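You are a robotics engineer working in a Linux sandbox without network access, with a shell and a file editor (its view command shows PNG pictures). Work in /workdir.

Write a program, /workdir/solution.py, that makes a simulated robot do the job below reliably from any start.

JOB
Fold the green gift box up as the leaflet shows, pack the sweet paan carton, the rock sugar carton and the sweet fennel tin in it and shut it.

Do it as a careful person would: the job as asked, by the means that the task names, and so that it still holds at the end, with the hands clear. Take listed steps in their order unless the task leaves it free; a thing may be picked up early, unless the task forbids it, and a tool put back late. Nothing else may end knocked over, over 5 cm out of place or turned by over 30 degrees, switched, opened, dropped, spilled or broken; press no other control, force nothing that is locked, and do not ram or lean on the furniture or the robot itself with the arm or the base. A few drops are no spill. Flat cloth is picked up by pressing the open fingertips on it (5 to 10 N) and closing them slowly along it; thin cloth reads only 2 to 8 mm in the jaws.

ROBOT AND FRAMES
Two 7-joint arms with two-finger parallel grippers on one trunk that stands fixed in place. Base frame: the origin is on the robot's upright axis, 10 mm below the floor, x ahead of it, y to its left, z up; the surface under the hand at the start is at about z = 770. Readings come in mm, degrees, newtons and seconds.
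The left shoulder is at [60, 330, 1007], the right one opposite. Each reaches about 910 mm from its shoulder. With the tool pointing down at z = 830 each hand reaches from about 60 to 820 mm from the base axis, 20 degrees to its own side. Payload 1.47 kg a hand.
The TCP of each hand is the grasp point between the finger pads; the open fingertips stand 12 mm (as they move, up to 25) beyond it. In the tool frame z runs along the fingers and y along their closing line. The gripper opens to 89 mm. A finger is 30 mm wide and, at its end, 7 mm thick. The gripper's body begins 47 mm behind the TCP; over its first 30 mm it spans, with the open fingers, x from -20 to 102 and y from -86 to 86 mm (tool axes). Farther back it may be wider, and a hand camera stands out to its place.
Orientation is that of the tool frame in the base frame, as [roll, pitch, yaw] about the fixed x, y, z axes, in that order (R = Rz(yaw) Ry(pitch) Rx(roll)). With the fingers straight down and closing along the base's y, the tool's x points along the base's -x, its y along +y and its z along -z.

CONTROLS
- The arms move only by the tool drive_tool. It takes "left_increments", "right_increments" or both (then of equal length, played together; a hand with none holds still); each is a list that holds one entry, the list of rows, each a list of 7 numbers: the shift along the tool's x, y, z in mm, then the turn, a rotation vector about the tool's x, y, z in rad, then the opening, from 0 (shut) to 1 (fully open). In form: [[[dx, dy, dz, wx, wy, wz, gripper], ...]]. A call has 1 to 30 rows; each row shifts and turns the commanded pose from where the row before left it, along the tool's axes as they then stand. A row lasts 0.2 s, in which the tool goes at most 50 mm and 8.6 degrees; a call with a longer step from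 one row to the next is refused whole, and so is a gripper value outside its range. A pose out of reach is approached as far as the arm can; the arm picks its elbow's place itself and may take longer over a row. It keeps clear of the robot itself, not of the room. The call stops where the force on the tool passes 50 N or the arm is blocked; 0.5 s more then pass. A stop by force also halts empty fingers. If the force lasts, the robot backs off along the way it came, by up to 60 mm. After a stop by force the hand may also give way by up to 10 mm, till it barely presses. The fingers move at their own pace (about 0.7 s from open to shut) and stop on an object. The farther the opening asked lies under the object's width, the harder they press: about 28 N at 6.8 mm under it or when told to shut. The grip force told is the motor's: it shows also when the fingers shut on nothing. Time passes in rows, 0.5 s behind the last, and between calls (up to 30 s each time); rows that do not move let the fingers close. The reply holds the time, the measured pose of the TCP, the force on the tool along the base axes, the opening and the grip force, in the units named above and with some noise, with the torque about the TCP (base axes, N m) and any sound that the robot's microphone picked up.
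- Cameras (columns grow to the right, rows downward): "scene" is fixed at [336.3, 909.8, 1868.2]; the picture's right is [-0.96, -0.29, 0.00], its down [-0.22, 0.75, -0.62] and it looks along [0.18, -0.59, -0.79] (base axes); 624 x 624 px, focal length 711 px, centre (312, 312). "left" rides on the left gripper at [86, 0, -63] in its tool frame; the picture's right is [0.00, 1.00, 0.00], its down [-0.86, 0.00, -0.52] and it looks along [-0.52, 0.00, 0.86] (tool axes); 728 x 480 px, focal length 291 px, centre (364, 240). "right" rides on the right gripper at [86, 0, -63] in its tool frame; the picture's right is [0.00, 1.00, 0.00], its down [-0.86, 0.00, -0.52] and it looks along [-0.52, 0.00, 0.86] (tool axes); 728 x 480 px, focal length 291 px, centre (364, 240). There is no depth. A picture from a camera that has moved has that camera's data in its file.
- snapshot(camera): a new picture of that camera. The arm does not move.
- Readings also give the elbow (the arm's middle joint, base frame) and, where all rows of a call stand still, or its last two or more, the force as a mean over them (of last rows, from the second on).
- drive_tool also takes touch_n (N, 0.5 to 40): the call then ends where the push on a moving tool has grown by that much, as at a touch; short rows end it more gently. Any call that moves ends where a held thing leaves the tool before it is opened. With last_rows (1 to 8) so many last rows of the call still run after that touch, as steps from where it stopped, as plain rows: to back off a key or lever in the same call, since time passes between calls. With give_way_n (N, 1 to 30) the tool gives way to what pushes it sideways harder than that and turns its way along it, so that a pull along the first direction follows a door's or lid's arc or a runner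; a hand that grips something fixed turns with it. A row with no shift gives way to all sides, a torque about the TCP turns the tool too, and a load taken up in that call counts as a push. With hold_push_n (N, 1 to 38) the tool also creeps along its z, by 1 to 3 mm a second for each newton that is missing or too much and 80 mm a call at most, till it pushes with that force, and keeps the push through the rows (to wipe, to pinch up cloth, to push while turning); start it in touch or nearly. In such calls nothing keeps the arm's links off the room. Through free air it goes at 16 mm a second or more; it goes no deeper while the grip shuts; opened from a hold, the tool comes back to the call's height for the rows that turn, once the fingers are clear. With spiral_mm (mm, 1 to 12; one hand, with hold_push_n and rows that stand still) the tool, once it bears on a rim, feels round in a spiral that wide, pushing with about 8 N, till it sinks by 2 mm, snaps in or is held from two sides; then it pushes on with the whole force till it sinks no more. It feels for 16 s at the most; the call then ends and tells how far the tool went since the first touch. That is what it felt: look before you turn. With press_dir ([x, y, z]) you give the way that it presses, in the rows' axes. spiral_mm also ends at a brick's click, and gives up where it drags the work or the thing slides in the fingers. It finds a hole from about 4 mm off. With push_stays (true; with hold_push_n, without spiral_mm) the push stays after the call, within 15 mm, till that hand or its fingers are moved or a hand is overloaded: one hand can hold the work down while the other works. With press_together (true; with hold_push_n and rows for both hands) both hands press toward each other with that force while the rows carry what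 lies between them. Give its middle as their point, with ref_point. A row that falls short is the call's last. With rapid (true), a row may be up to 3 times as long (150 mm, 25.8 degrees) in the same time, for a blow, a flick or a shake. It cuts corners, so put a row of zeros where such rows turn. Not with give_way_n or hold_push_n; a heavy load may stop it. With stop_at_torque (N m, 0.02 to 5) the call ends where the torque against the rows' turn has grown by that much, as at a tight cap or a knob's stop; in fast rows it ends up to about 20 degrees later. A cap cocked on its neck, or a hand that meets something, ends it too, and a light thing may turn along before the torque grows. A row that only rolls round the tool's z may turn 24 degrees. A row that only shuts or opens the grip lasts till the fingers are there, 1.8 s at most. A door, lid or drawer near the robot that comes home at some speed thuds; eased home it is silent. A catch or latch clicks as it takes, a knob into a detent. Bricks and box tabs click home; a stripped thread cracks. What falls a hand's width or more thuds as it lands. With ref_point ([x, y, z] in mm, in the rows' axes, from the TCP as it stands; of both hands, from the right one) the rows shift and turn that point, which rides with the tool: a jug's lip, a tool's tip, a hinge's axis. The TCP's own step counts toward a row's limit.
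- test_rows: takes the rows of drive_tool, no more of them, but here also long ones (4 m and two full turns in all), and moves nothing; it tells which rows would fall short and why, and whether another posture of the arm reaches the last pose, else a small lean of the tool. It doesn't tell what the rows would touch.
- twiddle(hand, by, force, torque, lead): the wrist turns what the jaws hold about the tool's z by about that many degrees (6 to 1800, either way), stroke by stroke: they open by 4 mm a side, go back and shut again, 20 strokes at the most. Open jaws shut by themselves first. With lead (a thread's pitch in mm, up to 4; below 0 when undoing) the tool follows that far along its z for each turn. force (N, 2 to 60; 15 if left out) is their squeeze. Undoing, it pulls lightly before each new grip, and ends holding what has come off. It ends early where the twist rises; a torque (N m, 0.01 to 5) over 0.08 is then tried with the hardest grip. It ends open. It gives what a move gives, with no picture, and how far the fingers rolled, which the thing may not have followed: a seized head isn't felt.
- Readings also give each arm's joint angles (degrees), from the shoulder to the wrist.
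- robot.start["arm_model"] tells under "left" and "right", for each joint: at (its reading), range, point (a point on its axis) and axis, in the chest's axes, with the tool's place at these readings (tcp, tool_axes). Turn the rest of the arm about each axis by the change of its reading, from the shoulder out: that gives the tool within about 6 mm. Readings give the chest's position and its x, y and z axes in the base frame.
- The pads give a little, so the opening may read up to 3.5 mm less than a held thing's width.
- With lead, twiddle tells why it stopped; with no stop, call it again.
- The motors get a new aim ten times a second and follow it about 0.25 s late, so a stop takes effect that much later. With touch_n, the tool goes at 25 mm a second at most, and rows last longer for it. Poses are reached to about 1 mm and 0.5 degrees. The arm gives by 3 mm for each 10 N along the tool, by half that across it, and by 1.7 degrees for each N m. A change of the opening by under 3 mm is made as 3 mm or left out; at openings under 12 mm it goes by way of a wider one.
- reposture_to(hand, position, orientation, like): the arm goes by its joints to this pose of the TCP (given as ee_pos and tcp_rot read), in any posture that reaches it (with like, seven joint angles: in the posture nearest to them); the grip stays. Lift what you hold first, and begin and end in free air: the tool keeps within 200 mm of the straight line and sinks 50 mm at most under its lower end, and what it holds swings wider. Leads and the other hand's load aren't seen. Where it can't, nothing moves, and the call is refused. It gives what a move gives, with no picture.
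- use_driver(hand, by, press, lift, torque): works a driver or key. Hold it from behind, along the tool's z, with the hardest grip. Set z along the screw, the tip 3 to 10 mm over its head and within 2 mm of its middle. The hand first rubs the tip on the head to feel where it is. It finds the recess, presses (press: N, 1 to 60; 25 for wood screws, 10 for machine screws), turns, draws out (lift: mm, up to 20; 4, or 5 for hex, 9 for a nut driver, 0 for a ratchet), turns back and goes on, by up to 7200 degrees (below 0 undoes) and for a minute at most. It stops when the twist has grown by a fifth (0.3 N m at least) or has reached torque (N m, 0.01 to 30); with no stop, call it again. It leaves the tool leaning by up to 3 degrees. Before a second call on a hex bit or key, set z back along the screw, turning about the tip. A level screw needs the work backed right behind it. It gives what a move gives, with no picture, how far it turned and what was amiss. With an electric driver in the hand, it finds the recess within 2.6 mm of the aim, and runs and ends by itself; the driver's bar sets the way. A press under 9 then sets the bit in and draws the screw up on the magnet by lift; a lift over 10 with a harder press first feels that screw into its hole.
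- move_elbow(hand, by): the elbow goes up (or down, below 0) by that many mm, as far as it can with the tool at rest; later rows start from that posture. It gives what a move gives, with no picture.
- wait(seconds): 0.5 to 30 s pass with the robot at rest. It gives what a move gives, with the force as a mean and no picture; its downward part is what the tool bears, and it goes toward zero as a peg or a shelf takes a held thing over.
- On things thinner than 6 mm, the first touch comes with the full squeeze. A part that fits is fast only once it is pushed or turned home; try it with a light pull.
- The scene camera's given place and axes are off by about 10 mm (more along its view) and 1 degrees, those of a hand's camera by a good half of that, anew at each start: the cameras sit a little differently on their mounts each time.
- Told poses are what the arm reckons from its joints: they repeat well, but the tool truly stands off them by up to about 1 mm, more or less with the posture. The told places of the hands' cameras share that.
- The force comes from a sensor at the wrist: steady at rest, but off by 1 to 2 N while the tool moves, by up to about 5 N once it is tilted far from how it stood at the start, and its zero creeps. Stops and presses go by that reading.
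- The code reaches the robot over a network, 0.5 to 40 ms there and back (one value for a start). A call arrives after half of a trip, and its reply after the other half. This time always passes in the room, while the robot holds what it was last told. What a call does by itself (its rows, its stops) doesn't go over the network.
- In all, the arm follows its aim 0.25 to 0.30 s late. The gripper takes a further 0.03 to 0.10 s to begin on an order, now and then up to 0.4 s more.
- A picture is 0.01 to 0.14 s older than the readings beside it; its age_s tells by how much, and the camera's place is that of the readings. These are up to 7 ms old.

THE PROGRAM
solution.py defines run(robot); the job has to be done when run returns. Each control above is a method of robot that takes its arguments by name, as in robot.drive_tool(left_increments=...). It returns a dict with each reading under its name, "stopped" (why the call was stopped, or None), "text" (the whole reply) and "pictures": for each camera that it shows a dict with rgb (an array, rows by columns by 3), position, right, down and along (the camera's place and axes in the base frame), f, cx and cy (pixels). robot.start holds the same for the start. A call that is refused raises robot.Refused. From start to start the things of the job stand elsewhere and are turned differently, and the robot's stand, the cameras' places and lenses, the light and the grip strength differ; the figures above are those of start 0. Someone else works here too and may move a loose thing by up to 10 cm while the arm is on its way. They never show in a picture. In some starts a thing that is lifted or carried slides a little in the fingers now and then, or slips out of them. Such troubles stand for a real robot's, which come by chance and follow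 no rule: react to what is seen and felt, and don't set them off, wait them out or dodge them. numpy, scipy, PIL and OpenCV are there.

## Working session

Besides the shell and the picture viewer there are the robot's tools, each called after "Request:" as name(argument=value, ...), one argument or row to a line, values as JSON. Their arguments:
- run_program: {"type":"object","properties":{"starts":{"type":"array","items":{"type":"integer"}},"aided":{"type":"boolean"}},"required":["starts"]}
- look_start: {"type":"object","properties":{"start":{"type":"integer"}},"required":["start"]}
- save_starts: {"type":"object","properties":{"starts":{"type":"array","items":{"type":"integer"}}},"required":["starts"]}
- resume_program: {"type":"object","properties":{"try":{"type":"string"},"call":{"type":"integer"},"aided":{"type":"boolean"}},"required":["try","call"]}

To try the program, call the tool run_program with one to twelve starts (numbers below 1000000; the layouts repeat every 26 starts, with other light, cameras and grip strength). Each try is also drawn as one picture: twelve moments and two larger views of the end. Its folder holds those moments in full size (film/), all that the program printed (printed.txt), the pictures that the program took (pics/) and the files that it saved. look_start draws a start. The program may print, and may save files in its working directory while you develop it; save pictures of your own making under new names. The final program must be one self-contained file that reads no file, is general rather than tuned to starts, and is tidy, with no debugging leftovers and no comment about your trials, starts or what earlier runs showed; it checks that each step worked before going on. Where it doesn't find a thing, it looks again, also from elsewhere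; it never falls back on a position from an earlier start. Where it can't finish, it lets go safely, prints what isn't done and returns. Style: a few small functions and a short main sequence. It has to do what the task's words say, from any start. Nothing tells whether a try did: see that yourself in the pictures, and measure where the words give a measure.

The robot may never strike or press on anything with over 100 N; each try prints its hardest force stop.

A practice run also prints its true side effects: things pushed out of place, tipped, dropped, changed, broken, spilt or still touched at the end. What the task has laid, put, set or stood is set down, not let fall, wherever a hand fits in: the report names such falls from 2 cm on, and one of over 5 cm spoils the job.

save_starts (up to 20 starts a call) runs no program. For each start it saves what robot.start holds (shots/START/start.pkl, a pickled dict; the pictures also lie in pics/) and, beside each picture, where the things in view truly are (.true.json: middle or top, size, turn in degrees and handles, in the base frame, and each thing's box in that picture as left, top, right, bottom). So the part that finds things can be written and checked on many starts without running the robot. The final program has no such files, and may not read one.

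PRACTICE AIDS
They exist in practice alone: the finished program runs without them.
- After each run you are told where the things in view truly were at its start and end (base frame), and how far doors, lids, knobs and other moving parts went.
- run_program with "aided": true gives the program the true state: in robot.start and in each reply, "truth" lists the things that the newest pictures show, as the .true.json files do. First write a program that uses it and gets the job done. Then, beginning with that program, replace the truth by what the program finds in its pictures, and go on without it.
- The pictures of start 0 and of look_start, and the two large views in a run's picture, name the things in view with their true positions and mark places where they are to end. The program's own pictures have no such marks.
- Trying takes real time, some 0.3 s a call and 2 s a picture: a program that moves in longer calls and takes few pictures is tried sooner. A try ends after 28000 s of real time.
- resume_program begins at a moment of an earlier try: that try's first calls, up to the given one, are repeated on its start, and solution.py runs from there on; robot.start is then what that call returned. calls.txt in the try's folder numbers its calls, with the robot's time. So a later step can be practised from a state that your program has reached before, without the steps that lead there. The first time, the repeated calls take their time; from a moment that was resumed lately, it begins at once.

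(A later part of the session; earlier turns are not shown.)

Request:
resume_program(
  try="056_start50",
  call=277,
  aided=true,
)

```text
start 50: the program ran to its end; ended at 677 s after 83 calls; force stops 0; side effects: none; picture: runs/060_start50/film.png
truly, at the start (base frame, mm): green gift box middle [575.0, 242.0, 766.0], turned -66.0 degrees; sweet paan carton middle [514.0, -218.0, 783.0], turned 48.0 degrees; green gift box inside top [577.0, 242.0, 767.0], turned -66.0 degrees; rock sugar carton middle [564.0, -285.0, 782.0], turned 48.0 degrees; sweet fennel tin middle [629.0, -198.0, 782.0], turned 48.0 degrees; green gift box inner wall middle [436.0, 181.0, 766.0], turned to 0.0 degrees (shut 90.0, open 0.0); green gift box wall top middle [461.0, 192.0, 766.0], turned to -0.0 degrees (shut 90.0, open 0.0); green gift box front wall middle [487.0, 203.0, 766.0], turned to -0.0 degrees (shut 90.0, open 0.0); sweets board middle [567.0, -219.0, 768.0], turned 48.0 degrees; green gift box right front ear middle [528.0, 106.0, 766.0], turned to -0.0 degrees (shut 90.0, open 0.0); green gift box left front ear middle [443.0, 300.0, 766.0], turned to -0.0 degrees (shut 90.0, open 0.0); green gift box right side middle [617.0, 144.0, 766.0], turned to -0.0 degrees (shut 90.0, open 0.0); green gift box left side middle [533.0, 339.0, 766.0], turned to -0.0 degrees (shut 90.0, open 0.0); green gift box back wall middle [663.0, 280.0, 766.0], turned to -0.0 degrees (shut 90.0, open 0.0); green gift box right back ear middle [705.0, 183.0, 766.0], turned to 0.0 degrees (shut 90.0, open 0.0); green gift box left back ear middle [620.0, 377.0, 766.0], turned to 0.0 degrees (shut 90.0, open 0.0)
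truly, at the end (base frame, mm): green gift box middle [480.0, 147.0, 766.0], turned 10.0 degrees; green gift box inside top [480.0, 149.0, 767.0], turned 10.0 degrees; green gift box wall top middle [491.0, 79.0, 815.0], turned to 84.5 degrees (shut 90.0, open 0.0); green gift box front wall middle [492.0, 76.0, 791.0], turned to 89.4 degrees (shut 90.0, open 0.0); green gift box inner wall middle [491.0, 83.0, 791.0], turned to 94.7 degrees (shut 90.0, open 0.0); green gift box lid flap middle [490.0, 87.0, 793.0], turned to 88.1 degrees (shut 90.0, open 0.0); green gift box back wall middle [468.0, 218.0, 791.0], turned to 88.9 degrees (shut 90.0, open 0.0); green gift box right front ear middle [543.0, 88.0, 791.0], turned to 89.6 degrees (shut 90.0, open 0.0); green gift box lid middle [479.0, 153.0, 814.0], turned to 91.9 degrees (shut 90.0, open 0.0); green gift box left lid wing middle [403.0, 137.0, 796.0], turned to 89.5 degrees (shut 90.0, open 0.0); green gift box left side middle [399.0, 133.0, 791.0], turned to 89.3 degrees (shut 90.0, open 0.0); green gift box right lid wing middle [555.0, 163.0, 796.0], turned to 90.6 degrees (shut 90.0, open 0.0); green gift box right side middle [560.0, 161.0, 791.0], turned to 89.3 degrees (shut 90.0, open 0.0); sweets board middle [567.0, -219.0, 768.0], turned 47.0 degrees; steel cup of fennel seeds middle [858.0, -30.0, 784.0], turned -83.0 degrees
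truly, parts that move: green gift box inner wall turns from 90 (shut) to 0 (open) degrees: 0 at the start, 0 to 122 on the way, 94.7 at the end; green gift box wall top turns from 90 (shut) to 0 (open) degrees: -0 at the start, -0 to 91 on the way, 84.5 at the end; green gift box front wall turns from 90 (shut) to 0 (open) degrees: -0 at the start, -0 to 90.6 on the way, 89.4 at the end; green gift box right front ear turns from 90 (shut) to 0 (open) degrees: -0 at the start, -35.2 to 167.4 on the way, 89.6 at the end; green gift box left front ear turns from 90 (shut) to 0 (open) degrees: -0 at the start, -43.9 to 166.5 on the way, 89.6 at the end; green gift box right side turns from 90 (shut) to 0 (open) degrees: -0 at the start, -0 to 148.6 on the way, 89.3 at the end; green gift box left side turns from 90 (shut) to 0 (open) degrees: -0 at the start, -0 to 150.7 on the way, 89.3 at the end; green gift box back wall turns from 90 (shut) to 0 (open) degrees: -0 at the start, -1.1 to 90.5 on the way, 88.9 at the end
```

```bash
cd /workdir && W=170 ./lg 60 50
```

```text
533s SEE 0.77 [0, 0] [480.1 146.8 764.1] 9.8 err[1.1 -1.2] -0.2 f90 t90 i92 b38 l0 f49 rs91 rw94 ls90 lw90 | Bwall:38 Fwall:89 LFear:90 Lwing:90 RBear:91 RFear:90 Rwing:9
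inside 0.12 [155.6 34.] inside 0.12 [-144.1 -40.4] inside 0.10 [-157.4 17.8] match 0.39 15 537s SEE sweet paan 0.38 [633.8 -307.1 764.1] 186.4 err[157.8 -287.1] -68.6 | L
match 0.82 15 537s SEE rock sugar 0.82 [568.3 -283.4 772.1] 318.0 err[4.3 1.6] 90.0 | 
match 0.94 15 537s SEE sweet fenn 0.98 [631.7 -199. 772.1] 337.5 err[2.7 -1.] -70.5 | 
match 0.89 15 540s SEE sweet paan 0.80 [478.1 -20. 764.1] 253.7 err[2.1 -0.] -1.3 | 
low 544s SEE sweet paan 0.64 [477.4 -17.2 764.1] 253.7 err[1.4 2.8] -1.3 | 
550s grip 6.9 r[477.1 -19.9 769.] F[-0.2 -0.1 0.7] w45.5 
558s set 6.6 r[439.5 142.2 775.5] F[0.3 -0.3 0.9] w45.5 
565s SEE 0.73 [0, 0] [479.9 146.9 764.1] 9.7 err[0.9 -1.1] -0.3 f90 t90 i92 b38 l0 f50 rs91 rw94 ls91 lw90 | 
inside 0.98 [3.8 1.9] inside 0.12 [96.1 -36.5] inside 0.10 [-145.2 73.8] match 0.82 15 569s SEE rock sugar 0.86 [568.3 -283.6 772.1] 317.2 err[4.3 1.4] 89.2 | 
match 0.93 15 569s SEE sweet fenn 1.00 [632. -198.8 772.1] 338.9 err[3. -0.8] -69.1 | 
low 574s SEE rock sugar 0.67 [563.3 -287. 772.1] 317.2 err[-0.7 -2.] 89.2 | 
579s grip 5.4 r[568.2 -284.5 778.] F[-0.1 -0.4 0.8] w57.6 
590s set 6.4 r[505.3 183.8 773.2] F[-0.4 -0.7 2.9] w57.6 
598s SEE 0.71 [0, 0] [480.4 146.9 764.1] 9.8 err[1.4 -1.1] -0.2 f90 t91 i92 b37 l0 f50 rs91 rw94 ls90 lw91 | 
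inside 0.98 [3.4 1.9] inside 0.96 [3.6 -0.5] inside 0.10 [-121.7 105.7] match 0.94 15 602s SEE sweet fenn 1.00 [631.9 -198.8 772.1] 340.4 err[1.9 -0.8] -67.6 | Rside:89
low 606s SEE sweet fenn 0.88 [632.8 -196.5 772.1] 340.4 err[2.8 1.5] -67.6 | 
612s grip 17.8 r[632.5 -198.7 777.2] F[0.1 -0.3 0.7] w53.3 
624s set 17.0 r[515.1 130.6 772.3] F[-0.7 -0.9 2.8] w53.3 
632s SEE 0.76 [0, 0] [480.1 146.9 764.1] 9.6 err[1.1 -1.1] -0.4 f90 t91 i92 b37 l0 f50 rs91 rw94 ls90 lw91 | 
inside 0.98 [3.7 1.9] inside 0.96 [3.9 -0.4] inside 0.97 [6.7 1.8] 647s up l[475. 179.7 848.1] F[0.7 0.6 3.3] r[490.2 74.9 814.9] F[-0.3 -1.6 7.5] Bwall:90 Fwall:90 lid:5
655s tucked l[475.9 174.5 836.3] F[-1.1 2.7 4.4] r[491.4 75.1 818.5] F[0.8 -2.7 0.2] Fwall:89 [480, 147, 766] y10 t0 flap:103 lid:67
657s in l[476.9 170.8 827.3] F[-3. 3.9 11.1] r[491.8 73.3 817.3] F[0.3 -5. 0.3] flap:102 lid:78
666s home l[476.5 169.7 818.2] F[0.3 0.7 2.2] Bwall:89 flap:89 lid:91
677s SEE 0.96 [0, 0] [480.4 145.3 764.1] 9.4 err[0.4 -1.7] -0.6 f90 t94 i94 b87 l91 f88 rs92 rw94 ls91 lw91 | RBear:90 flap:88 lid:92
```

```bash
cd /workdir && ./mk && mkdir -p keep/061 && cp dev/{lib,eye,bench,job,main}.py keep/061
```

```text
(no output)
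```

Request:
run_program(
  starts=[75,62,63,58,66,54,70,72,83,65],
  aided=true,
)

```text
start 75: the program ran to its end; ended at 695 s after 349 calls; force stops 0; side effects: none; picture: runs/061_start75/film.png
truly, at the start (base frame, mm): green gift box middle [618.0, 381.0, 761.0], turned 29.0 degrees; sweet paan carton middle [564.0, 47.0, 778.0], turned -180.0 degrees; green gift box inside top [617.0, 383.0, 762.0], turned 29.0 degrees; rock sugar carton middle [578.0, 129.0, 777.0], turned -180.0 degrees; sweet fennel tin middle [470.0, 119.0, 777.0], turned -180.0 degrees; green gift box left side middle [525.0, 331.0, 761.0], turned to -0.0 degrees (shut 90.0, open 0.0); green gift box left back ear middle [479.0, 415.0, 761.0], turned to 0.0 degrees (shut 90.0, open 0.0); sweets board middle [528.0, 87.0, 763.0], turned -180.0 degrees; green gift box left front ear middle [571.0, 245.0, 761.0], turned to -0.0 degrees (shut 90.0, open 0.0); green gift box left lid wing middle [443.0, 503.0, 761.0], turned to 0.0 degrees (shut 90.0, open 0.0); green gift box back wall middle [572.0, 466.0, 761.0], turned to -0.0 degrees (shut 90.0, open 0.0); green gift box front wall middle [664.0, 297.0, 761.0], turned to -0.0 degrees (shut 90.0, open 0.0); green gift box lid middle [529.0, 546.0, 761.0], turned to 0.0 degrees (shut 90.0, open 0.0)
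truly, at the end (base frame, mm): green gift box inside top [462.0, 267.0, 762.0], turned 0.0 degrees; green gift box wall top middle [462.0, 197.0, 810.0], turned to 86.4 degrees (shut 90.0, open 0.0); green gift box front wall middle [462.0, 194.0, 786.0], turned to 89.4 degrees (shut 90.0, open 0.0); green gift box lid flap middle [462.0, 206.0, 789.0], turned to 86.7 degrees (shut 90.0, open 0.0); green gift box inner wall middle [462.0, 201.0, 786.0], turned to 92.8 degrees (shut 90.0, open 0.0); sweets board middle [528.0, 87.0, 763.0], turned -180.0 degrees; green gift box right front ear middle [514.0, 197.0, 786.0], turned to 89.6 degrees (shut 90.0, open 0.0); green gift box back wall middle [462.0, 338.0, 786.0], turned to 87.4 degrees (shut 90.0, open 0.0); green gift box right back ear middle [516.0, 334.0, 786.0], turned to 89.4 degrees (shut 90.0, open 0.0); green gift box lid middle [462.0, 273.0, 809.0], turned to 93.0 degrees (shut 90.0, open 0.0); green gift box left lid wing middle [385.0, 270.0, 791.0], turned to 89.8 degrees (shut 90.0, open 0.0); green gift box left side middle [380.0, 266.0, 786.0], turned to 89.6 degrees (shut 90.0, open 0.0); green gift box right lid wing middle [539.0, 270.0, 791.0], turned to 88.8 degrees (shut 90.0, open 0.0); green gift box right side middle [543.0, 266.0, 786.0], turned to 89.8 degrees (shut 90.0, open 0.0); fresh betel leaf middle [754.0, 714.0, 764.0], its own corners [[732.0, 657.0, 764.0], [789.0, 665.0, 764.0], [755.0, 779.0, 764.0], [752.0, 779.0, 764.0]], 100% lying open; steel cup of fennel seeds middle [842.0, 12.0, 779.0], turned -88.0 degrees
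truly, parts that move: green gift box left side turns from 90 (shut) to 0 (open) degrees: -0 at the start, -0 to 147.4 on the way, 89.6 at the end; green gift box left back ear turns from 90 (shut) to 0 (open) degrees: 0 at the start, -30.3 to 171.9 on the way, 89.4 at the end; green gift box left front ear turns from 90 (shut) to 0 (open) degrees: -0 at the start, -30.3 to 168 on the way, 89.6 at the end; green gift box left lid wing turns from 90 (shut) to 0 (open) degrees: 0 at the start, 0 to 161.9 on the way, 89.8 at the end; green gift box back wall turns from 90 (shut) to 0 (open) degrees: -0 at the start, -1 to 90.5 on the way, 87.4 at the end; green gift box front wall turns from 90 (shut) to 0 (open) degrees: -0 at the start, -0 to 90.6 on the way, 89.4 at the end; green gift box lid turns from 90 (shut) to 0 (open) degrees: 0 at the start, -0.5 to 93 on the way, 93 at the end; green gift box wall top turns from 90 (shut) to 0 (open) degrees: -0 at the start, -0 to 93.8 on the way, 86.4 at the end
The gift box is folded, packed and shut.

start 62: the program ran to its end; ended at 712 s after 374 calls; force stops 0; side effects: none; picture: runs/061_start62/film.png
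truly, at the start (base frame, mm): green gift box middle [585.0, 132.0, 756.0], turned 4.0 degrees; sweet paan carton middle [601.0, -133.0, 773.0], turned -53.0 degrees; green gift box inside top [585.0, 133.0, 757.0], turned 4.0 degrees; rock sugar carton middle [526.0, -170.0, 772.0], turned -53.0 degrees; sweet fennel tin middle [599.0, -250.0, 772.0], turned -53.0 degrees; green gift box left back ear middle [472.0, 219.0, 756.0], turned to 0.0 degrees (shut 90.0, open 0.0); green gift box back wall middle [577.0, 228.0, 756.0], turned to -0.0 degrees (shut 90.0, open 0.0); green gift box left side middle [479.0, 124.0, 756.0], turned to -0.0 degrees (shut 90.0, open 0.0); green gift box left lid wing middle [475.0, 314.0, 756.0], turned to 0.0 degrees (shut 90.0, open 0.0); green gift box lid middle [570.0, 318.0, 756.0], turned to 0.0 degrees (shut 90.0, open 0.0); green gift box right back ear middle [683.0, 235.0, 756.0], turned to 0.0 degrees (shut 90.0, open 0.0); green gift box right side middle [691.0, 140.0, 756.0], turned to -0.0 degrees (shut 90.0, open 0.0); green gift box left front ear middle [487.0, 26.0, 756.0], turned to -0.0 degrees (shut 90.0, open 0.0); green gift box front wall middle [592.0, 36.0, 756.0], turned to -0.0 degrees (shut 90.0, open 0.0); green gift box right lid wing middle [665.0, 329.0, 756.0], turned to 0.0 degrees (shut 90.0, open 0.0); green gift box wall top middle [594.0, 8.0, 756.0], turned to -0.0 degrees (shut 90.0, open 0.0)
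truly, at the end (base frame, mm): green gift box inside top [537.0, 97.0, 757.0], turned 10.0 degrees; green gift box wall top middle [549.0, 28.0, 805.0], turned to 88.6 degrees (shut 90.0, open 0.0); green gift box front wall middle [550.0, 25.0, 781.0], turned to 89.4 degrees (shut 90.0, open 0.0); green gift box inner wall middle [548.0, 32.0, 781.0], turned to 90.6 degrees (shut 90.0, open 0.0); green gift box lid flap middle [548.0, 37.0, 783.0], turned to 86.4 degrees (shut 90.0, open 0.0); green gift box back wall middle [524.0, 167.0, 781.0], turned to 87.4 degrees (shut 90.0, open 0.0); green gift box right front ear middle [600.0, 38.0, 781.0], turned to 89.6 degrees (shut 90.0, open 0.0); sweets board middle [590.0, -185.0, 758.0], turned -53.0 degrees; green gift box lid middle [536.0, 103.0, 804.0], turned to 93.2 degrees (shut 90.0, open 0.0); green gift box left lid wing middle [460.0, 86.0, 786.0], turned to 88.9 degrees (shut 90.0, open 0.0); green gift box left side middle [457.0, 81.0, 781.0], turned to 89.7 degrees (shut 90.0, open 0.0); green gift box right lid wing middle [613.0, 114.0, 786.0], turned to 87.9 degrees (shut 90.0, open 0.0); green gift box right side middle [617.0, 110.0, 781.0], turned to 89.8 degrees (shut 90.0, open 0.0); steel cup of fennel seeds middle [889.0, -169.0, 774.0], turned -91.0 degrees
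truly, parts that move: green gift box left back ear turns from 90 (shut) to 0 (open) degrees: 0 at the start, -31.2 to 169 on the way, 89.4 at the end; green gift box back wall turns from 90 (shut) to 0 (open) degrees: -0 at the start, -0.7 to 90.5 on the way, 87.4 at the end; green gift box left side turns from 90 (shut) to 0 (open) degrees: -0 at the start, -0 to 147.6 on the way, 89.7 at the end; green gift box left lid wing turns from 90 (shut) to 0 (open) degrees: 0 at the start, 0 to 161.5 on the way, 88.9 at the end; green gift box lid turns from 90 (shut) to 0 (open) degrees: 0 at the start, -0.6 to 93.2 on the way, 93.2 at the end; green gift box right back ear turns from 90 (shut) to 0 (open) degrees: 0 at the start, -27.9 to 167.5 on the way, 89.4 at the end; green gift box right side turns from 90 (shut) to 0 (open) degrees: -0 at the start, -0 to 146.8 on the way, 89.8 at the end; green gift box left front ear turns from 90 (shut) to 0 (open) degrees: -0 at the start, -31.3 to 166.4 on the way, 89.6 at the end
The gift box is folded, packed and shut.

start 63: the program ran to its end; ended at 668 s after 340 calls; force stops 0; side effects: none; picture: runs/061_start63/film.png
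truly, at the start (base frame, mm): green gift box middle [595.0, 251.0, 765.0], turned -128.0 degrees; sweet paan carton middle [500.0, 21.0, 782.0], turned -116.0 degrees; green gift box inside top [597.0, 250.0, 766.0], turned -128.0 degrees; rock sugar carton middle [433.0, 71.0, 781.0], turned -116.0 degrees; sweet fennel tin middle [394.0, -31.0, 781.0], turned -116.0 degrees; green gift box inner wall middle [475.0, 344.0, 765.0], turned to 0.0 degrees (shut 90.0, open 0.0); green gift box wall top middle [497.0, 327.0, 765.0], turned to -0.0 degrees (shut 90.0, open 0.0); green gift box front wall middle [519.0, 310.0, 765.0], turned to -0.0 degrees (shut 90.0, open 0.0); green gift box right front ear middle [453.0, 227.0, 765.0], turned to -0.0 degrees (shut 90.0, open 0.0); green gift box left front ear middle [583.0, 394.0, 765.0], turned to -0.0 degrees (shut 90.0, open 0.0); green gift box right side middle [530.0, 167.0, 765.0], turned to -0.0 degrees (shut 90.0, open 0.0); sweets board middle [449.0, 7.0, 767.0], turned -116.0 degrees; green gift box left side middle [660.0, 335.0, 765.0], turned to -0.0 degrees (shut 90.0, open 0.0); green gift box back wall middle [671.0, 192.0, 765.0], turned to -0.0 degrees (shut 90.0, open 0.0); green gift box right back ear middle [606.0, 108.0, 765.0], turned to 0.0 degrees (shut 90.0, open 0.0); green gift box left back ear middle [736.0, 276.0, 765.0], turned to 0.0 degrees (shut 90.0, open 0.0)
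truly, at the end (base frame, mm): green gift box middle [397.0, 230.0, 765.0], turned 0.0 degrees; green gift box inside top [397.0, 232.0, 766.0], turned 0.0 degrees; green gift box wall top middle [397.0, 162.0, 814.0], turned to 89.0 degrees (shut 90.0, open 0.0); green gift box front wall middle [397.0, 158.0, 789.0], turned to 89.4 degrees (shut 90.0, open 0.0); green gift box inner wall middle [397.0, 166.0, 790.0], turned to 90.1 degrees (shut 90.0, open 0.0); green gift box lid flap middle [397.0, 170.0, 791.0], turned to 85.9 degrees (shut 90.0, open 0.0); green gift box right front ear middle [449.0, 162.0, 789.0], turned to 89.6 degrees (shut 90.0, open 0.0); sweets board middle [448.0, 6.0, 767.0], turned -116.0 degrees; green gift box back wall middle [397.0, 303.0, 789.0], turned to 87.5 degrees (shut 90.0, open 0.0); green gift box right back ear middle [451.0, 298.0, 789.0], turned to 89.7 degrees (shut 90.0, open 0.0); green gift box lid middle [397.0, 237.0, 812.0], turned to 93.8 degrees (shut 90.0, open 0.0); green gift box left lid wing middle [320.0, 235.0, 794.0], turned to 89.4 degrees (shut 90.0, open 0.0); green gift box left side middle [315.0, 231.0, 789.0], turned to 89.4 degrees (shut 90.0, open 0.0); green gift box right lid wing middle [474.0, 234.0, 794.0], turned to 90.1 degrees (shut 90.0, open 0.0); green gift box right side middle [478.0, 230.0, 789.0], turned to 89.8 degrees (shut 90.0, open 0.0); fresh betel leaf middle [723.0, 655.0, 768.0], its own corners [[697.0, 600.0, 768.0], [755.0, 604.0, 768.0], [729.0, 721.0, 768.0], [726.0, 720.0, 768.0]], 100% lying open
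truly, parts that move: green gift box inner wall turns from 90 (shut) to 0 (open) degrees: 0 at the start, 0 to 109.1 on the way, 90.1 at the end; green gift box wall top turns from 90 (shut) to 0 (open) degrees: -0 at the start, -0 to 93.6 on the way, 89 at the end; green gift box front wall turns from 90 (shut) to 0 (open) degrees: -0 at the start, -0 to 90.5 on the way, 89.4 at the end; green gift box right front ear turns from 90 (shut) to 0 (open) degrees: -0 at the start, -32.9 to 168.1 on the way, 89.6 at the end; green gift box left front ear turns from 90 (shut) to 0 (open) degrees: -0 at the start, -26.7 to 166.3 on the way, 89.6 at the end; green gift box right side turns from 90 (shut) to 0 (open) degrees: -0 at the start, -0 to 148 on the way, 89.8 at the end; green gift box left side turns from 90 (shut) to 0 (open) degrees: -0 at the start, -0 to 145.9 on the way, 89.4 at the end; green gift box back wall turns from 90 (shut) to 0 (open) degrees: -0 at the start, -0.6 to 90.5 on the way, 87.5 at the end
The gift box is folded, packed and shut.

start 58: the program ran to its end; ended at 640 s after 332 calls; force stops 0; side effects: none; picture: runs/061_start58/film.png
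truly, at the start (base frame, mm): green gift box middle [684.0, 100.0, 753.0], turned 29.0 degrees; sweet paan carton middle [530.0, -213.0, 770.0], turned 52.0 degrees; green gift box inside top [683.0, 102.0, 755.0], turned 29.0 degrees; rock sugar carton middle [585.0, -275.0, 770.0], turned 52.0 degrees; sweet fennel tin middle [644.0, -184.0, 770.0], turned 52.0 degrees; sweets board middle [583.0, -210.0, 756.0], turned 52.0 degrees; green gift box left back ear middle [545.0, 133.0, 753.0], turned to 0.0 degrees (shut 90.0, open 0.0); green gift box left lid wing middle [509.0, 221.0, 753.0], turned to 0.0 degrees (shut 90.0, open 0.0); green gift box left side middle [591.0, 49.0, 753.0], turned to -0.0 degrees (shut 90.0, open 0.0); green gift box left front ear middle [638.0, -36.0, 753.0], turned to -0.0 degrees (shut 90.0, open 0.0); green gift box back wall middle [638.0, 184.0, 753.0], turned to -0.0 degrees (shut 90.0, open 0.0); green gift box lid middle [594.0, 264.0, 753.0], turned to 0.0 degrees (shut 90.0, open 0.0); side plate middle [788.0, -462.0, 762.0], turned -92.0 degrees
truly, at the end (base frame, mm): green gift box middle [522.0, 106.0, 753.0], turned 10.0 degrees; green gift box inside top [522.0, 108.0, 755.0], turned 10.0 degrees; green gift box wall top middle [535.0, 39.0, 802.0], turned to 86.5 degrees (shut 90.0, open 0.0); green gift box front wall middle [535.0, 35.0, 778.0], turned to 89.4 degrees (shut 90.0, open 0.0); green gift box inner wall middle [534.0, 42.0, 778.0], turned to 92.6 degrees (shut 90.0, open 0.0); green gift box lid flap middle [533.0, 47.0, 776.0], turned to 84.8 degrees (shut 90.0, open 0.0); green gift box back wall middle [510.0, 177.0, 778.0], turned to 87.9 degrees (shut 90.0, open 0.0); green gift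 box right front ear middle [586.0, 48.0, 778.0], turned to 89.6 degrees (shut 90.0, open 0.0); green gift box lid middle [521.0, 113.0, 799.0], turned to 94.9 degrees (shut 90.0, open 0.0); green gift box left side middle [442.0, 92.0, 778.0], turned to 89.7 degrees (shut 90.0, open 0.0); green gift box left lid wing middle [446.0, 97.0, 780.0], turned to 89.0 degrees (shut 90.0, open 0.0); sweets board middle [583.0, -210.0, 756.0], turned 52.0 degrees; green gift box right lid wing middle [598.0, 124.0, 780.0], turned to 89.8 degrees (shut 90.0, open 0.0); green gift box right side middle [603.0, 120.0, 778.0], turned to 89.8 degrees (shut 90.0, open 0.0); steel cup of fennel seeds middle [869.0, -180.0, 772.0], turned -92.0 degrees; fresh betel leaf middle [838.0, 526.0, 756.0], its own corners [[812.0, 471.0, 756.0], [870.0, 474.0, 756.0], [844.0, 591.0, 756.0], [841.0, 591.0, 756.0]], 100% lying open
truly, parts that move: green gift box left back ear turns from 90 (shut) to 0 (open) degrees: 0 at the start, -27.9 to 172 on the way, 89.4 at the end; green gift box left lid wing turns from 90 (shut) to 0 (open) degrees: 0 at the start, 0 to 160 on the way, 89 at the end; green gift box left side turns from 90 (shut) to 0 (open) degrees: -0 at the start, -0 to 146.8 on the way, 89.7 at the end; green gift box left front ear turns from 90 (shut) to 0 (open) degrees: -0 at the start, -27.9 to 166.7 on the way, 89.6 at the end; green gift box back wall turns from 90 (shut) to 0 (open) degrees: -0 at the start, -1 to 90.5 on the way, 87.9 at the end; green gift box lid turns from 90 (shut) to 0 (open) degrees: 0 at the start, -0.5 to 94.9 on the way, 94.9 at the end; green gift box lid flap turns from 90 (shut) to 0 (open) degrees: 0 at the start, 0 to 103.1 on the way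, 84.8 at the end; green gift box right lid wing turns from 90 (shut) to 0 (open) degrees: 0 at the start, 0 to 161.7 on the way, 89.8 at the end
The gift box is folded, packed and shut.

start 66: the program ran to its end; ended at 666 s after 354 calls; force stops 0; side effects: none; picture: runs/061_start66/film.png
truly, at the start (base frame, mm): green gift box middle [669.0, 254.0, 769.0], turned 50.0 degrees; sweet paan carton middle [572.0, -111.0, 786.0], turned 62.0 degrees; green gift box inside top [668.0, 255.0, 771.0], turned 50.0 degrees; rock sugar carton middle [638.0, -163.0, 786.0], turned 62.0 degrees; sweet fennel tin middle [680.0, -63.0, 786.0], turned 62.0 degrees; green gift box left back ear middle [528.0, 235.0, 769.0], turned to 0.0 degrees (shut 90.0, open 0.0); green gift box left lid wing middle [462.0, 304.0, 769.0], turned to 0.0 degrees (shut 90.0, open 0.0); sweets board middle [624.0, -99.0, 772.0], turned 62.0 degrees; green gift box left side middle [601.0, 173.0, 769.0], turned to -0.0 degrees (shut 90.0, open 0.0); green gift box lid middle [526.0, 375.0, 769.0], turned to 0.0 degrees (shut 90.0, open 0.0); green gift box back wall middle [596.0, 316.0, 769.0], turned to -0.0 degrees (shut 90.0, open 0.0); green gift box lid flap middle [461.0, 431.0, 769.0], turned to 0.0 degrees (shut 90.0, open 0.0); green gift box left front ear middle [675.0, 110.0, 769.0], turned to -0.0 degrees (shut 90.0, open 0.0); green gift box right lid wing middle [586.0, 450.0, 769.0], turned to 0.0 degrees (shut 90.0, open 0.0); green gift box right back ear middle [665.0, 397.0, 769.0], turned to 0.0 degrees (shut 90.0, open 0.0); green gift box front wall middle [743.0, 192.0, 769.0], turned to -0.0 degrees (shut 90.0, open 0.0)
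truly, at the end (base frame, mm): green gift box inside top [492.0, 132.0, 771.0], turned 10.0 degrees; green gift box wall top middle [505.0, 62.0, 819.0], turned to 87.6 degrees (shut 90.0, open 0.0); green gift box front wall middle [506.0, 59.0, 794.0], turned to 89.4 degrees (shut 90.0, open 0.0); green gift box inner wall middle [504.0, 66.0, 795.0], turned to 91.6 degrees (shut 90.0, open 0.0); green gift box lid flap middle [504.0, 71.0, 796.0], turned to 86.1 degrees (shut 90.0, open 0.0); green gift box back wall middle [480.0, 201.0, 794.0], turned to 87.5 degrees (shut 90.0, open 0.0); green gift box right front ear middle [557.0, 72.0, 794.0], turned to 89.6 degrees (shut 90.0, open 0.0); green gift box lid middle [491.0, 137.0, 817.0], turned to 93.5 degrees (shut 90.0, open 0.0); green gift box left lid wing middle [416.0, 120.0, 799.0], turned to 89.4 degrees (shut 90.0, open 0.0); green gift box left side middle [412.0, 115.0, 794.0], turned to 89.6 degrees (shut 90.0, open 0.0); sweets board middle [624.0, -99.0, 772.0], turned 62.0 degrees; green gift box right lid wing middle [568.0, 148.0, 799.0], turned to 88.6 degrees (shut 90.0, open 0.0); green gift box right side middle [573.0, 145.0, 794.0], turned to 89.7 degrees (shut 90.0, open 0.0); steel cup of fennel seeds middle [869.0, -75.0, 788.0], turned -86.0 degrees
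truly, parts that move: green gift box left back ear turns from 90 (shut) to 0 (open) degrees: 0 at the start, -27.9 to 169.4 on the way, 89.4 at the end; green gift box left lid wing turns from 90 (shut) to 0 (open) degrees: 0 at the start, 0 to 161.5 on the way, 89.4 at the end; green gift box left side turns from 90 (shut) to 0 (open) degrees: -0 at the start, -0 to 146.8 on the way, 89.6 at the end; green gift box lid turns from 90 (shut) to 0 (open) degrees: 0 at the start, -0.5 to 93.5 on the way, 93.5 at the end; green gift box back wall turns from 90 (shut) to 0 (open) degrees: -0 at the start, -0.9 to 90.5 on the way, 87.5 at the end; green gift box lid flap turns from 90 (shut) to 0 (open) degrees: 0 at the start, 0 to 105.6 on the way, 86.1 at the end; green gift box left front ear turns from 90 (shut) to 0 (open) degrees: -0 at the start, -27.9 to 166 on the way, 89.6 at the end; green gift box right lid wing turns from 90 (shut) to 0 (open) degrees: 0 at the start, 0 to 160 on the way, 88.6 at the end
The gift box is folded, packed and shut.

start 54: the program ran to its end; ended at 697 s after 359 calls; force stops 0; side effects: none; picture: runs/061_start54/film.png
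truly, at the start (base frame, mm): green gift box middle [552.0, 244.0, 764.0], turned -177.0 degrees; sweet paan carton middle [480.0, -248.0, 781.0], turned 130.0 degrees; green gift box inside top [552.0, 242.0, 766.0], turned -177.0 degrees; rock sugar carton middle [552.0, -207.0, 781.0], turned 130.0 degrees; sweet fennel tin middle [475.0, -131.0, 781.0], turned 130.0 degrees; green gift box right side middle [446.0, 239.0, 764.0], turned to -0.0 degrees (shut 90.0, open 0.0); sweets board middle [488.0, -195.0, 767.0], turned 130.0 degrees; green gift box right back ear middle [451.0, 143.0, 764.0], turned to 0.0 degrees (shut 90.0, open 0.0); green gift box right front ear middle [442.0, 336.0, 764.0], turned to -0.0 degrees (shut 90.0, open 0.0); green gift box back wall middle [557.0, 148.0, 764.0], turned to -0.0 degrees (shut 90.0, open 0.0); green gift box right lid wing middle [466.0, 49.0, 764.0], turned to 0.0 degrees (shut 90.0, open 0.0); green gift box lid flap middle [565.0, -29.0, 764.0], turned to 0.0 degrees (shut 90.0, open 0.0); green gift box front wall middle [548.0, 340.0, 764.0], turned to -0.0 degrees (shut 90.0, open 0.0); green gift box wall top middle [546.0, 368.0, 764.0], turned to -0.0 degrees (shut 90.0, open 0.0); green gift box lid middle [561.0, 57.0, 764.0], turned to 0.0 degrees (shut 90.0, open 0.0); green gift box inner wall middle [545.0, 395.0, 764.0], turned to 0.0 degrees (shut 90.0, open 0.0)
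truly, at the end (base frame, mm): green gift box middle [479.0, 145.0, 764.0], turned 10.0 degrees; green gift box inside top [479.0, 147.0, 766.0], turned 10.0 degrees; green gift box wall top middle [491.0, 78.0, 814.0], turned to 86.0 degrees (shut 90.0, open 0.0); green gift box front wall middle [492.0, 74.0, 789.0], turned to 89.4 degrees (shut 90.0, open 0.0); green gift box inner wall middle [491.0, 81.0, 790.0], turned to 93.1 degrees (shut 90.0, open 0.0); green gift box lid flap middle [490.0, 86.0, 789.0], turned to 85.8 degrees (shut 90.0, open 0.0); green gift box back wall middle [467.0, 216.0, 789.0], turned to 88.0 degrees (shut 90.0, open 0.0); green gift box right front ear middle [543.0, 87.0, 789.0], turned to 89.6 degrees (shut 90.0, open 0.0); green gift box lid middle [478.0, 152.0, 811.0], turned to 94.0 degrees (shut 90.0, open 0.0); green gift box left lid wing middle [403.0, 136.0, 792.0], turned to 90.1 degrees (shut 90.0, open 0.0); green gift box left side middle [399.0, 131.0, 789.0], turned to 89.5 degrees (shut 90.0, open 0.0); sweets board middle [488.0, -196.0, 767.0], turned 130.0 degrees; green gift box right lid wing middle [554.0, 163.0, 792.0], turned to 89.7 degrees (shut 90.0, open 0.0); green gift box right side middle [560.0, 159.0, 789.0], turned to 89.6 degrees (shut 90.0, open 0.0); fresh betel leaf middle [724.0, 553.0, 767.0], its own corners [[701.0, 496.0, 767.0], [758.0, 502.0, 767.0], [728.0, 618.0, 767.0], [724.0, 618.0, 767.0]], 100% lying open; steel cup of fennel seeds middle [787.0, -152.0, 783.0], turned -90.0 degrees
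truly, parts that move: green gift box right side turns from 90 (shut) to 0 (open) degrees: -0 at the start, -0 to 147.1 on the way, 89.6 at the end; green gift box right back ear turns from 90 (shut) to 0 (open) degrees: 0 at the start, -28.8 to 167.1 on the way, 90.1 at the end; green gift box right front ear turns from 90 (shut) to 0 (open) degrees: -0 at the start, -28.8 to 166.6 on the way, 89.6 at the end; green gift box back wall turns from 90 (shut) to 0 (open) degrees: -0 at the start, -0.2 to 90.5 on the way, 88 at the end; green gift box right lid wing turns from 90 (shut) to 0 (open) degrees: 0 at the start, 0 to 161.8 on the way, 89.7 at the end; green gift box lid flap turns from 90 (shut) to 0 (open) degrees: 0 at the start, 0 to 104.8 on the way, 85.8 at the end; green gift box front wall turns from 90 (shut) to 0 (open) degrees: -0 at the start, -0 to 90.6 on the way, 89.4 at the end; green gift box wall top turns from 90 (shut) to 0 (open) degrees: -0 at the start, -0 to 92.4 on the way, 86 at the end
The gift box is folded, packed and shut.

start 70: the program ran to its end; ended at 601 s after 321 calls; force stops 0; side effects: none; picture: runs/061_start70/film.png
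truly, at the start (base frame, mm): green gift box middle [543.0, 227.0, 761.0], turned 56.0 degrees; sweet paan carton middle [581.0, -12.0, 778.0], turned -11.0 degrees; green gift box inside top [542.0, 228.0, 762.0], turned 56.0 degrees; rock sugar carton middle [550.0, -89.0, 777.0], turned -11.0 degrees; sweet fennel tin middle [658.0, -100.0, 777.0], turned -11.0 degrees; green gift box back wall middle [463.0, 281.0, 761.0], turned to -0.0 degrees (shut 90.0, open 0.0); green gift box lid middle [388.0, 332.0, 761.0], turned to -0.0 degrees (shut 90.0, open 0.0); green gift box right lid wing middle [439.0, 412.0, 761.0], turned to 0.0 degrees (shut 90.0, open 0.0); green gift box right back ear middle [523.0, 368.0, 761.0], turned to 0.0 degrees (shut 90.0, open 0.0); sweets board middle [607.0, -58.0, 763.0], turned -11.0 degrees; green gift box left lid wing middle [332.0, 254.0, 761.0], turned to 0.0 degrees (shut 90.0, open 0.0); green gift box lid flap middle [316.0, 380.0, 761.0], turned to -0.0 degrees (shut 90.0, open 0.0); green gift box left back ear middle [404.0, 192.0, 761.0], turned to 0.0 degrees (shut 90.0, open 0.0); green gift box right side middle [603.0, 315.0, 761.0], turned to -0.0 degrees (shut 90.0, open 0.0); green gift box left side middle [484.0, 139.0, 761.0], turned to 0.0 degrees (shut 90.0, open 0.0); green gift box left front ear middle [564.0, 84.0, 761.0], turned to -0.0 degrees (shut 90.0, open 0.0)
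truly, at the end (base frame, mm): green gift box inside top [478.0, 147.0, 762.0], turned 10.0 degrees; green gift box wall top middle [490.0, 77.0, 810.0], turned to 84.1 degrees (shut 90.0, open 0.0); green gift box front wall middle [490.0, 74.0, 786.0], turned to 89.4 degrees (shut 90.0, open 0.0); green gift box inner wall middle [489.0, 81.0, 786.0], turned to 95.0 degrees (shut 90.0, open 0.0); green gift box lid flap middle [488.0, 85.0, 787.0], turned to 86.6 degrees (shut 90.0, open 0.0); green gift box back wall middle [466.0, 216.0, 786.0], turned to 88.2 degrees (shut 90.0, open 0.0); green gift box right front ear middle [541.0, 86.0, 785.0], turned to 89.6 degrees (shut 90.0, open 0.0); green gift box lid middle [477.0, 151.0, 808.0], turned to 93.2 degrees (shut 90.0, open 0.0); sweets board middle [607.0, -58.0, 763.0], turned -11.0 degrees; green gift box left lid wing middle [401.0, 136.0, 790.0], turned to 88.4 degrees (shut 90.0, open 0.0); green gift box left side middle [398.0, 131.0, 786.0], turned to 89.4 degrees (shut 90.0, open 0.0); green gift box right lid wing middle [554.0, 162.0, 790.0], turned to 89.0 degrees (shut 90.0, open 0.0); green gift box right side middle [558.0, 159.0, 786.0], turned to 90.1 degrees (shut 90.0, open 0.0); steel cup of fennel seeds middle [827.0, -34.0, 779.0], turned -87.0 degrees
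truly, parts that move: green gift box back wall turns from 90 (shut) to 0 (open) degrees: -0 at the start, -1.3 to 90.5 on the way, 88.2 at the end; green gift box lid turns from 90 (shut) to 0 (open) degrees: -0 at the start, -1.5 to 93.2 on the way, 93.2 at the end; green gift box right lid wing turns from 90 (shut) to 0 (open) degrees: 0 at the start, 0 to 160.8 on the way, 89 at the end; green gift box right back ear turns from 90 (shut) to 0 (open) degrees: 0 at the start, -27.9 to 167.7 on the way, 90 at the end; green gift box left lid wing turns from 90 (shut) to 0 (open) degrees: 0 at the start, 0 to 159.6 on the way, 88.4 at the end; green gift box lid flap turns from 90 (shut) to 0 (open) degrees: -0 at the start, -0 to 99.7 on the way, 86.6 at the end; green gift box left back ear turns from 90 (shut) to 0 (open) degrees: 0 at the start, -38.6 to 168.2 on the way, 89.5 at the end; green gift box right side turns from 90 (shut) to 0 (open) degrees: -0 at the start, -0 to 146.7 on the way, 90.1 at the end
The gift box is folded, packed and shut.

start 72: the program ran to its end; ended at 645 s after 342 calls; force stops 0; side effects: none; picture: runs/061_start72/film.png
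truly, at the start (base frame, mm): green gift box middle [594.0, 232.0, 766.0], turned -87.0 degrees; sweet paan carton middle [695.0, -54.0, 783.0], turned -159.0 degrees; green gift box inside top [596.0, 232.0, 767.0], turned -87.0 degrees; rock sugar carton middle [679.0, 28.0, 782.0], turned -159.0 degrees; sweet fennel tin middle [582.0, -21.0, 782.0], turned -159.0 degrees; green gift box wall top middle [470.0, 225.0, 766.0], turned to -0.0 degrees (shut 90.0, open 0.0); green gift box inner wall middle [442.0, 223.0, 766.0], turned to 0.0 degrees (shut 90.0, open 0.0); green gift box front wall middle [498.0, 226.0, 766.0], turned to -0.0 degrees (shut 90.0, open 0.0); green gift box left front ear middle [490.0, 332.0, 766.0], turned to -0.0 degrees (shut 90.0, open 0.0); green gift box left side middle [588.0, 338.0, 766.0], turned to -0.0 degrees (shut 90.0, open 0.0); green gift box right front ear middle [503.0, 120.0, 766.0], turned to -0.0 degrees (shut 90.0, open 0.0); green gift box right side middle [600.0, 126.0, 766.0], turned to -0.0 degrees (shut 90.0, open 0.0); sweets board middle [648.0, -29.0, 768.0], turned -159.0 degrees; green gift box left back ear middle [683.0, 343.0, 766.0], turned to 0.0 degrees (shut 90.0, open 0.0); green gift box back wall middle [690.0, 238.0, 766.0], turned to -0.0 degrees (shut 90.0, open 0.0); green gift box right back ear middle [696.0, 132.0, 766.0], turned to 0.0 degrees (shut 90.0, open 0.0)
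truly, at the end (base frame, mm): green gift box inside top [488.0, 140.0, 767.0], turned 10.0 degrees; green gift box wall top middle [500.0, 70.0, 815.0], turned to 83.4 degrees (shut 90.0, open 0.0); green gift box front wall middle [501.0, 67.0, 791.0], turned to 89.4 degrees (shut 90.0, open 0.0); green gift box inner wall middle [500.0, 74.0, 792.0], turned to 95.7 degrees (shut 90.0, open 0.0); green gift box lid flap middle [499.0, 78.0, 793.0], turned to 87.2 degrees (shut 90.0, open 0.0); green gift box back wall middle [476.0, 209.0, 791.0], turned to 88.4 degrees (shut 90.0, open 0.0); green gift box right front ear middle [552.0, 80.0, 790.0], turned to 89.6 degrees (shut 90.0, open 0.0); green gift box lid middle [487.0, 144.0, 814.0], turned to 92.7 degrees (shut 90.0, open 0.0); green gift box left lid wing middle [411.0, 128.0, 795.0], turned to 87.9 degrees (shut 90.0, open 0.0); green gift box left side middle [408.0, 124.0, 791.0], turned to 89.3 degrees (shut 90.0, open 0.0); sweets board middle [648.0, -29.0, 768.0], turned -159.0 degrees; green gift box right lid wing middle [564.0, 155.0, 795.0], turned to 89.9 degrees (shut 90.0, open 0.0); green gift box right side middle [569.0, 152.0, 791.0], turned to 90.1 degrees (shut 90.0, open 0.0); steel cup of fennel seeds middle [868.0, -47.0, 784.0], turned -85.0 degrees
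truly, parts that move: green gift box wall top turns from 90 (shut) to 0 (open) degrees: -0 at the start, -0 to 90.5 on the way, 83.4 at the end; green gift box inner wall turns from 90 (shut) to 0 (open) degrees: 0 at the start, 0 to 122.5 on the way, 95.7 at the end; green gift box front wall turns from 90 (shut) to 0 (open) degrees: -0 at the start, -0 to 90.6 on the way, 89.4 at the end; green gift box left front ear turns from 90 (shut) to 0 (open) degrees: -0 at the start, -30.7 to 167.8 on the way, 89.6 at the end; green gift box left side turns from 90 (shut) to 0 (open) degrees: -0 at the start, -0 to 147.5 on the way, 89.3 at the end; green gift box right front ear turns from 90 (shut) to 0 (open) degrees: -0 at the start, -33.8 to 170.1 on the way, 89.6 at the end; green gift box right side turns from 90 (shut) to 0 (open) degrees: -0 at the start, -0 to 148.2 on the way, 90.1 at the end; green gift box left back ear turns from 90 (shut) to 0 (open) degrees: 0 at the start, -30.7 to 169.1 on the way, 89.5 at the end
The gift box is folded, packed and shut.

start 83: the program ran to its end; ended at 640 s after 338 calls; force stops 0; side effects: none; picture: runs/061_start83/film.png
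truly, at the start (base frame, mm): green gift box middle [562.0, 253.0, 771.0], turned -53.0 degrees; sweet paan carton middle [672.0, -150.0, 788.0], turned -128.0 degrees; green gift box inside top [563.0, 254.0, 772.0], turned -53.0 degrees; rock sugar carton middle [617.0, -88.0, 787.0], turned -128.0 degrees; sweet fennel tin middle [557.0, -178.0, 787.0], turned -128.0 degrees; green gift box front wall middle [485.0, 195.0, 771.0], turned to -0.0 degrees (shut 90.0, open 0.0); green gift box left front ear middle [420.0, 278.0, 771.0], turned to -0.0 degrees (shut 90.0, open 0.0); green gift box wall top middle [463.0, 178.0, 771.0], turned to -0.0 degrees (shut 90.0, open 0.0); green gift box left side middle [497.0, 337.0, 771.0], turned to -0.0 degrees (shut 90.0, open 0.0); green gift box inner wall middle [441.0, 161.0, 771.0], turned to 0.0 degrees (shut 90.0, open 0.0); green gift box right front ear middle [548.0, 110.0, 771.0], turned to -0.0 degrees (shut 90.0, open 0.0); green gift box right side middle [626.0, 168.0, 771.0], turned to -0.0 degrees (shut 90.0, open 0.0); green gift box back wall middle [638.0, 311.0, 771.0], turned to -0.0 degrees (shut 90.0, open 0.0); green gift box left back ear middle [574.0, 395.0, 771.0], turned to 0.0 degrees (shut 90.0, open 0.0); sweets board middle [619.0, -153.0, 773.0], turned -128.0 degrees; green gift box right back ear middle [702.0, 226.0, 771.0], turned to 0.0 degrees (shut 90.0, open 0.0)
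truly, at the end (base frame, mm): green gift box inside top [497.0, 134.0, 772.0], turned 10.0 degrees; green gift box wall top middle [509.0, 65.0, 820.0], turned to 88.9 degrees (shut 90.0, open 0.0); green gift box front wall middle [509.0, 62.0, 795.0], turned to 89.4 degrees (shut 90.0, open 0.0); green gift box inner wall middle [508.0, 69.0, 796.0], turned to 90.3 degrees (shut 90.0, open 0.0); green gift box lid flap middle [507.0, 73.0, 798.0], turned to 86.2 degrees (shut 90.0, open 0.0); green gift box back wall middle [484.0, 204.0, 795.0], turned to 87.5 degrees (shut 90.0, open 0.0); green gift box right front ear middle [560.0, 74.0, 795.0], turned to 89.6 degrees (shut 90.0, open 0.0); green gift box lid middle [496.0, 139.0, 819.0], turned to 93.4 degrees (shut 90.0, open 0.0); green gift box left lid wing middle [420.0, 123.0, 800.0], turned to 89.9 degrees (shut 90.0, open 0.0); green gift box left side middle [416.0, 118.0, 795.0], turned to 89.6 degrees (shut 90.0, open 0.0); sweets board middle [619.0, -153.0, 773.0], turned -129.0 degrees; green gift box right lid wing middle [572.0, 150.0, 800.0], turned to 88.6 degrees (shut 90.0, open 0.0); green gift box right side middle [577.0, 147.0, 795.0], turned to 89.7 degrees (shut 90.0, open 0.0); steel cup of fennel seeds middle [820.0, -160.0, 789.0], turned -96.0 degrees
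truly, parts that move: green gift box front wall turns from 90 (shut) to 0 (open) degrees: -0 at the start, -0 to 90.5 on the way, 89.4 at the end; green gift box left front ear turns from 90 (shut) to 0 (open) degrees: -0 at the start, -53.2 to 172 on the way, 89.6 at the end; green gift box wall top turns from 90 (shut) to 0 (open) degrees: -0 at the start, -0 to 93.7 on the way, 88.9 at the end; green gift box left side turns from 90 (shut) to 0 (open) degrees: -0 at the start, -0 to 153.2 on the way, 89.6 at the end; green gift box inner wall turns from 90 (shut) to 0 (open) degrees: 0 at the start, 0 to 109.6 on the way, 90.3 at the end; green gift box right front ear turns from 90 (shut) to 0 (open) degrees: -0 at the start, -28.4 to 167.9 on the way, 89.6 at the end; green gift box right side turns from 90 (shut) to 0 (open) degrees: -0 at the start, -0 to 147 on the way, 89.7 at the end; green gift box back wall turns from 90 (shut) to 0 (open) degrees: -0 at the start, -0.9 to 90.5 on the way, 87.5 at the end
The gift box is folded, packed and shut.

start 65: the program ran to its end; ended at 646 s after 337 calls; force stops 0; side effects: none; picture: runs/061_start65/film.png
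truly, at the start (base frame, mm): green gift box middle [560.0, 256.0, 771.0], turned -68.0 degrees; sweet paan carton middle [412.0, -57.0, 788.0], turned 81.0 degrees; green gift box inside top [562.0, 256.0, 772.0], turned -68.0 degrees; rock sugar carton middle [490.0, -85.0, 787.0], turned 81.0 degrees; sweet fennel tin middle [497.0, 24.0, 787.0], turned 81.0 degrees; sweets board middle [457.0, -29.0, 773.0], turned 81.0 degrees; green gift box inner wall middle [420.0, 198.0, 771.0], turned to 0.0 degrees (shut 90.0, open 0.0); green gift box wall top middle [445.0, 209.0, 771.0], turned to -0.0 degrees (shut 90.0, open 0.0); green gift box front wall middle [471.0, 219.0, 771.0], turned to -0.0 degrees (shut 90.0, open 0.0); green gift box left front ear middle [430.0, 317.0, 771.0], turned to -0.0 degrees (shut 90.0, open 0.0); green gift box right front ear middle [510.0, 121.0, 771.0], turned to -0.0 degrees (shut 90.0, open 0.0); green gift box left side middle [520.0, 354.0, 771.0], turned to -0.0 degrees (shut 90.0, open 0.0); green gift box right side middle [600.0, 157.0, 771.0], turned to -0.0 degrees (shut 90.0, open 0.0); green gift box back wall middle [649.0, 292.0, 771.0], turned to -0.0 degrees (shut 90.0, open 0.0); steel cup of fennel seeds middle [762.0, -14.0, 789.0], turned -86.0 degrees; green gift box left back ear middle [609.0, 390.0, 771.0], turned to 0.0 degrees (shut 90.0, open 0.0)
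truly, at the end (base frame, mm): green gift box inside top [417.0, 199.0, 772.0], turned 10.0 degrees; green gift box wall top middle [429.0, 129.0, 820.0], turned to 84.6 degrees (shut 90.0, open 0.0); green gift box front wall middle [430.0, 126.0, 795.0], turned to 89.4 degrees (shut 90.0, open 0.0); green gift box lid flap middle [428.0, 138.0, 800.0], turned to 87.2 degrees (shut 90.0, open 0.0); green gift box inner wall middle [429.0, 133.0, 796.0], turned to 94.6 degrees (shut 90.0, open 0.0); sweets board middle [457.0, -29.0, 773.0], turned 81.0 degrees; green gift box right back ear middle [459.0, 274.0, 795.0], turned to 89.4 degrees (shut 90.0, open 0.0); green gift box back wall middle [405.0, 269.0, 795.0], turned to 87.4 degrees (shut 90.0, open 0.0); green gift box right front ear middle [481.0, 139.0, 795.0], turned to 89.6 degrees (shut 90.0, open 0.0); green gift box lid middle [416.0, 204.0, 820.0], turned to 92.4 degrees (shut 90.0, open 0.0); green gift box left back ear middle [352.0, 255.0, 796.0], turned to 89.4 degrees (shut 90.0, open 0.0); green gift box left lid wing middle [341.0, 188.0, 801.0], turned to 89.4 degrees (shut 90.0, open 0.0); green gift box left side middle [337.0, 183.0, 795.0], turned to 89.2 degrees (shut 90.0, open 0.0); green gift box right lid wing middle [493.0, 214.0, 801.0], turned to 88.2 degrees (shut 90.0, open 0.0); green gift box right side middle [498.0, 211.0, 795.0], turned to 89.8 degrees (shut 90.0, open 0.0); fresh betel leaf middle [651.0, 684.0, 774.0], its own corners [[631.0, 626.0, 773.0], [688.0, 637.0, 774.0], [649.0, 750.0, 773.0], [646.0, 749.0, 774.0]], 100% lying open
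truly, parts that move: green gift box inner wall turns from 90 (shut) to 0 (open) degrees: 0 at the start, 0 to 122.5 on the way, 94.6 at the end; green gift box wall top turns from 90 (shut) to 0 (open) degrees: -0 at the start, -0 to 91.1 on the way, 84.6 at the end; green gift box front wall turns from 90 (shut) to 0 (open) degrees: -0 at the start, -0 to 90.6 on the way, 89.4 at the end; green gift box left front ear turns from 90 (shut) to 0 (open) degrees: -0 at the start, -39.5 to 172 on the way, 89.6 at the end; green gift box right front ear turns from 90 (shut) to 0 (open) degrees: -0 at the start, -37 to 167.7 on the way, 89.6 at the end; green gift box left side turns from 90 (shut) to 0 (open) degrees: -0 at the start, -0 to 149.6 on the way, 89.2 at the end; green gift box right side turns from 90 (shut) to 0 (open) degrees: -0 at the start, -0 to 149 on the way, 89.8 at the end; green gift box back wall turns from 90 (shut) to 0 (open) degrees: -0 at the start, -0.8 to 90.5 on the way, 87.4 at the end
The gift box is folded, packed and shut.
```

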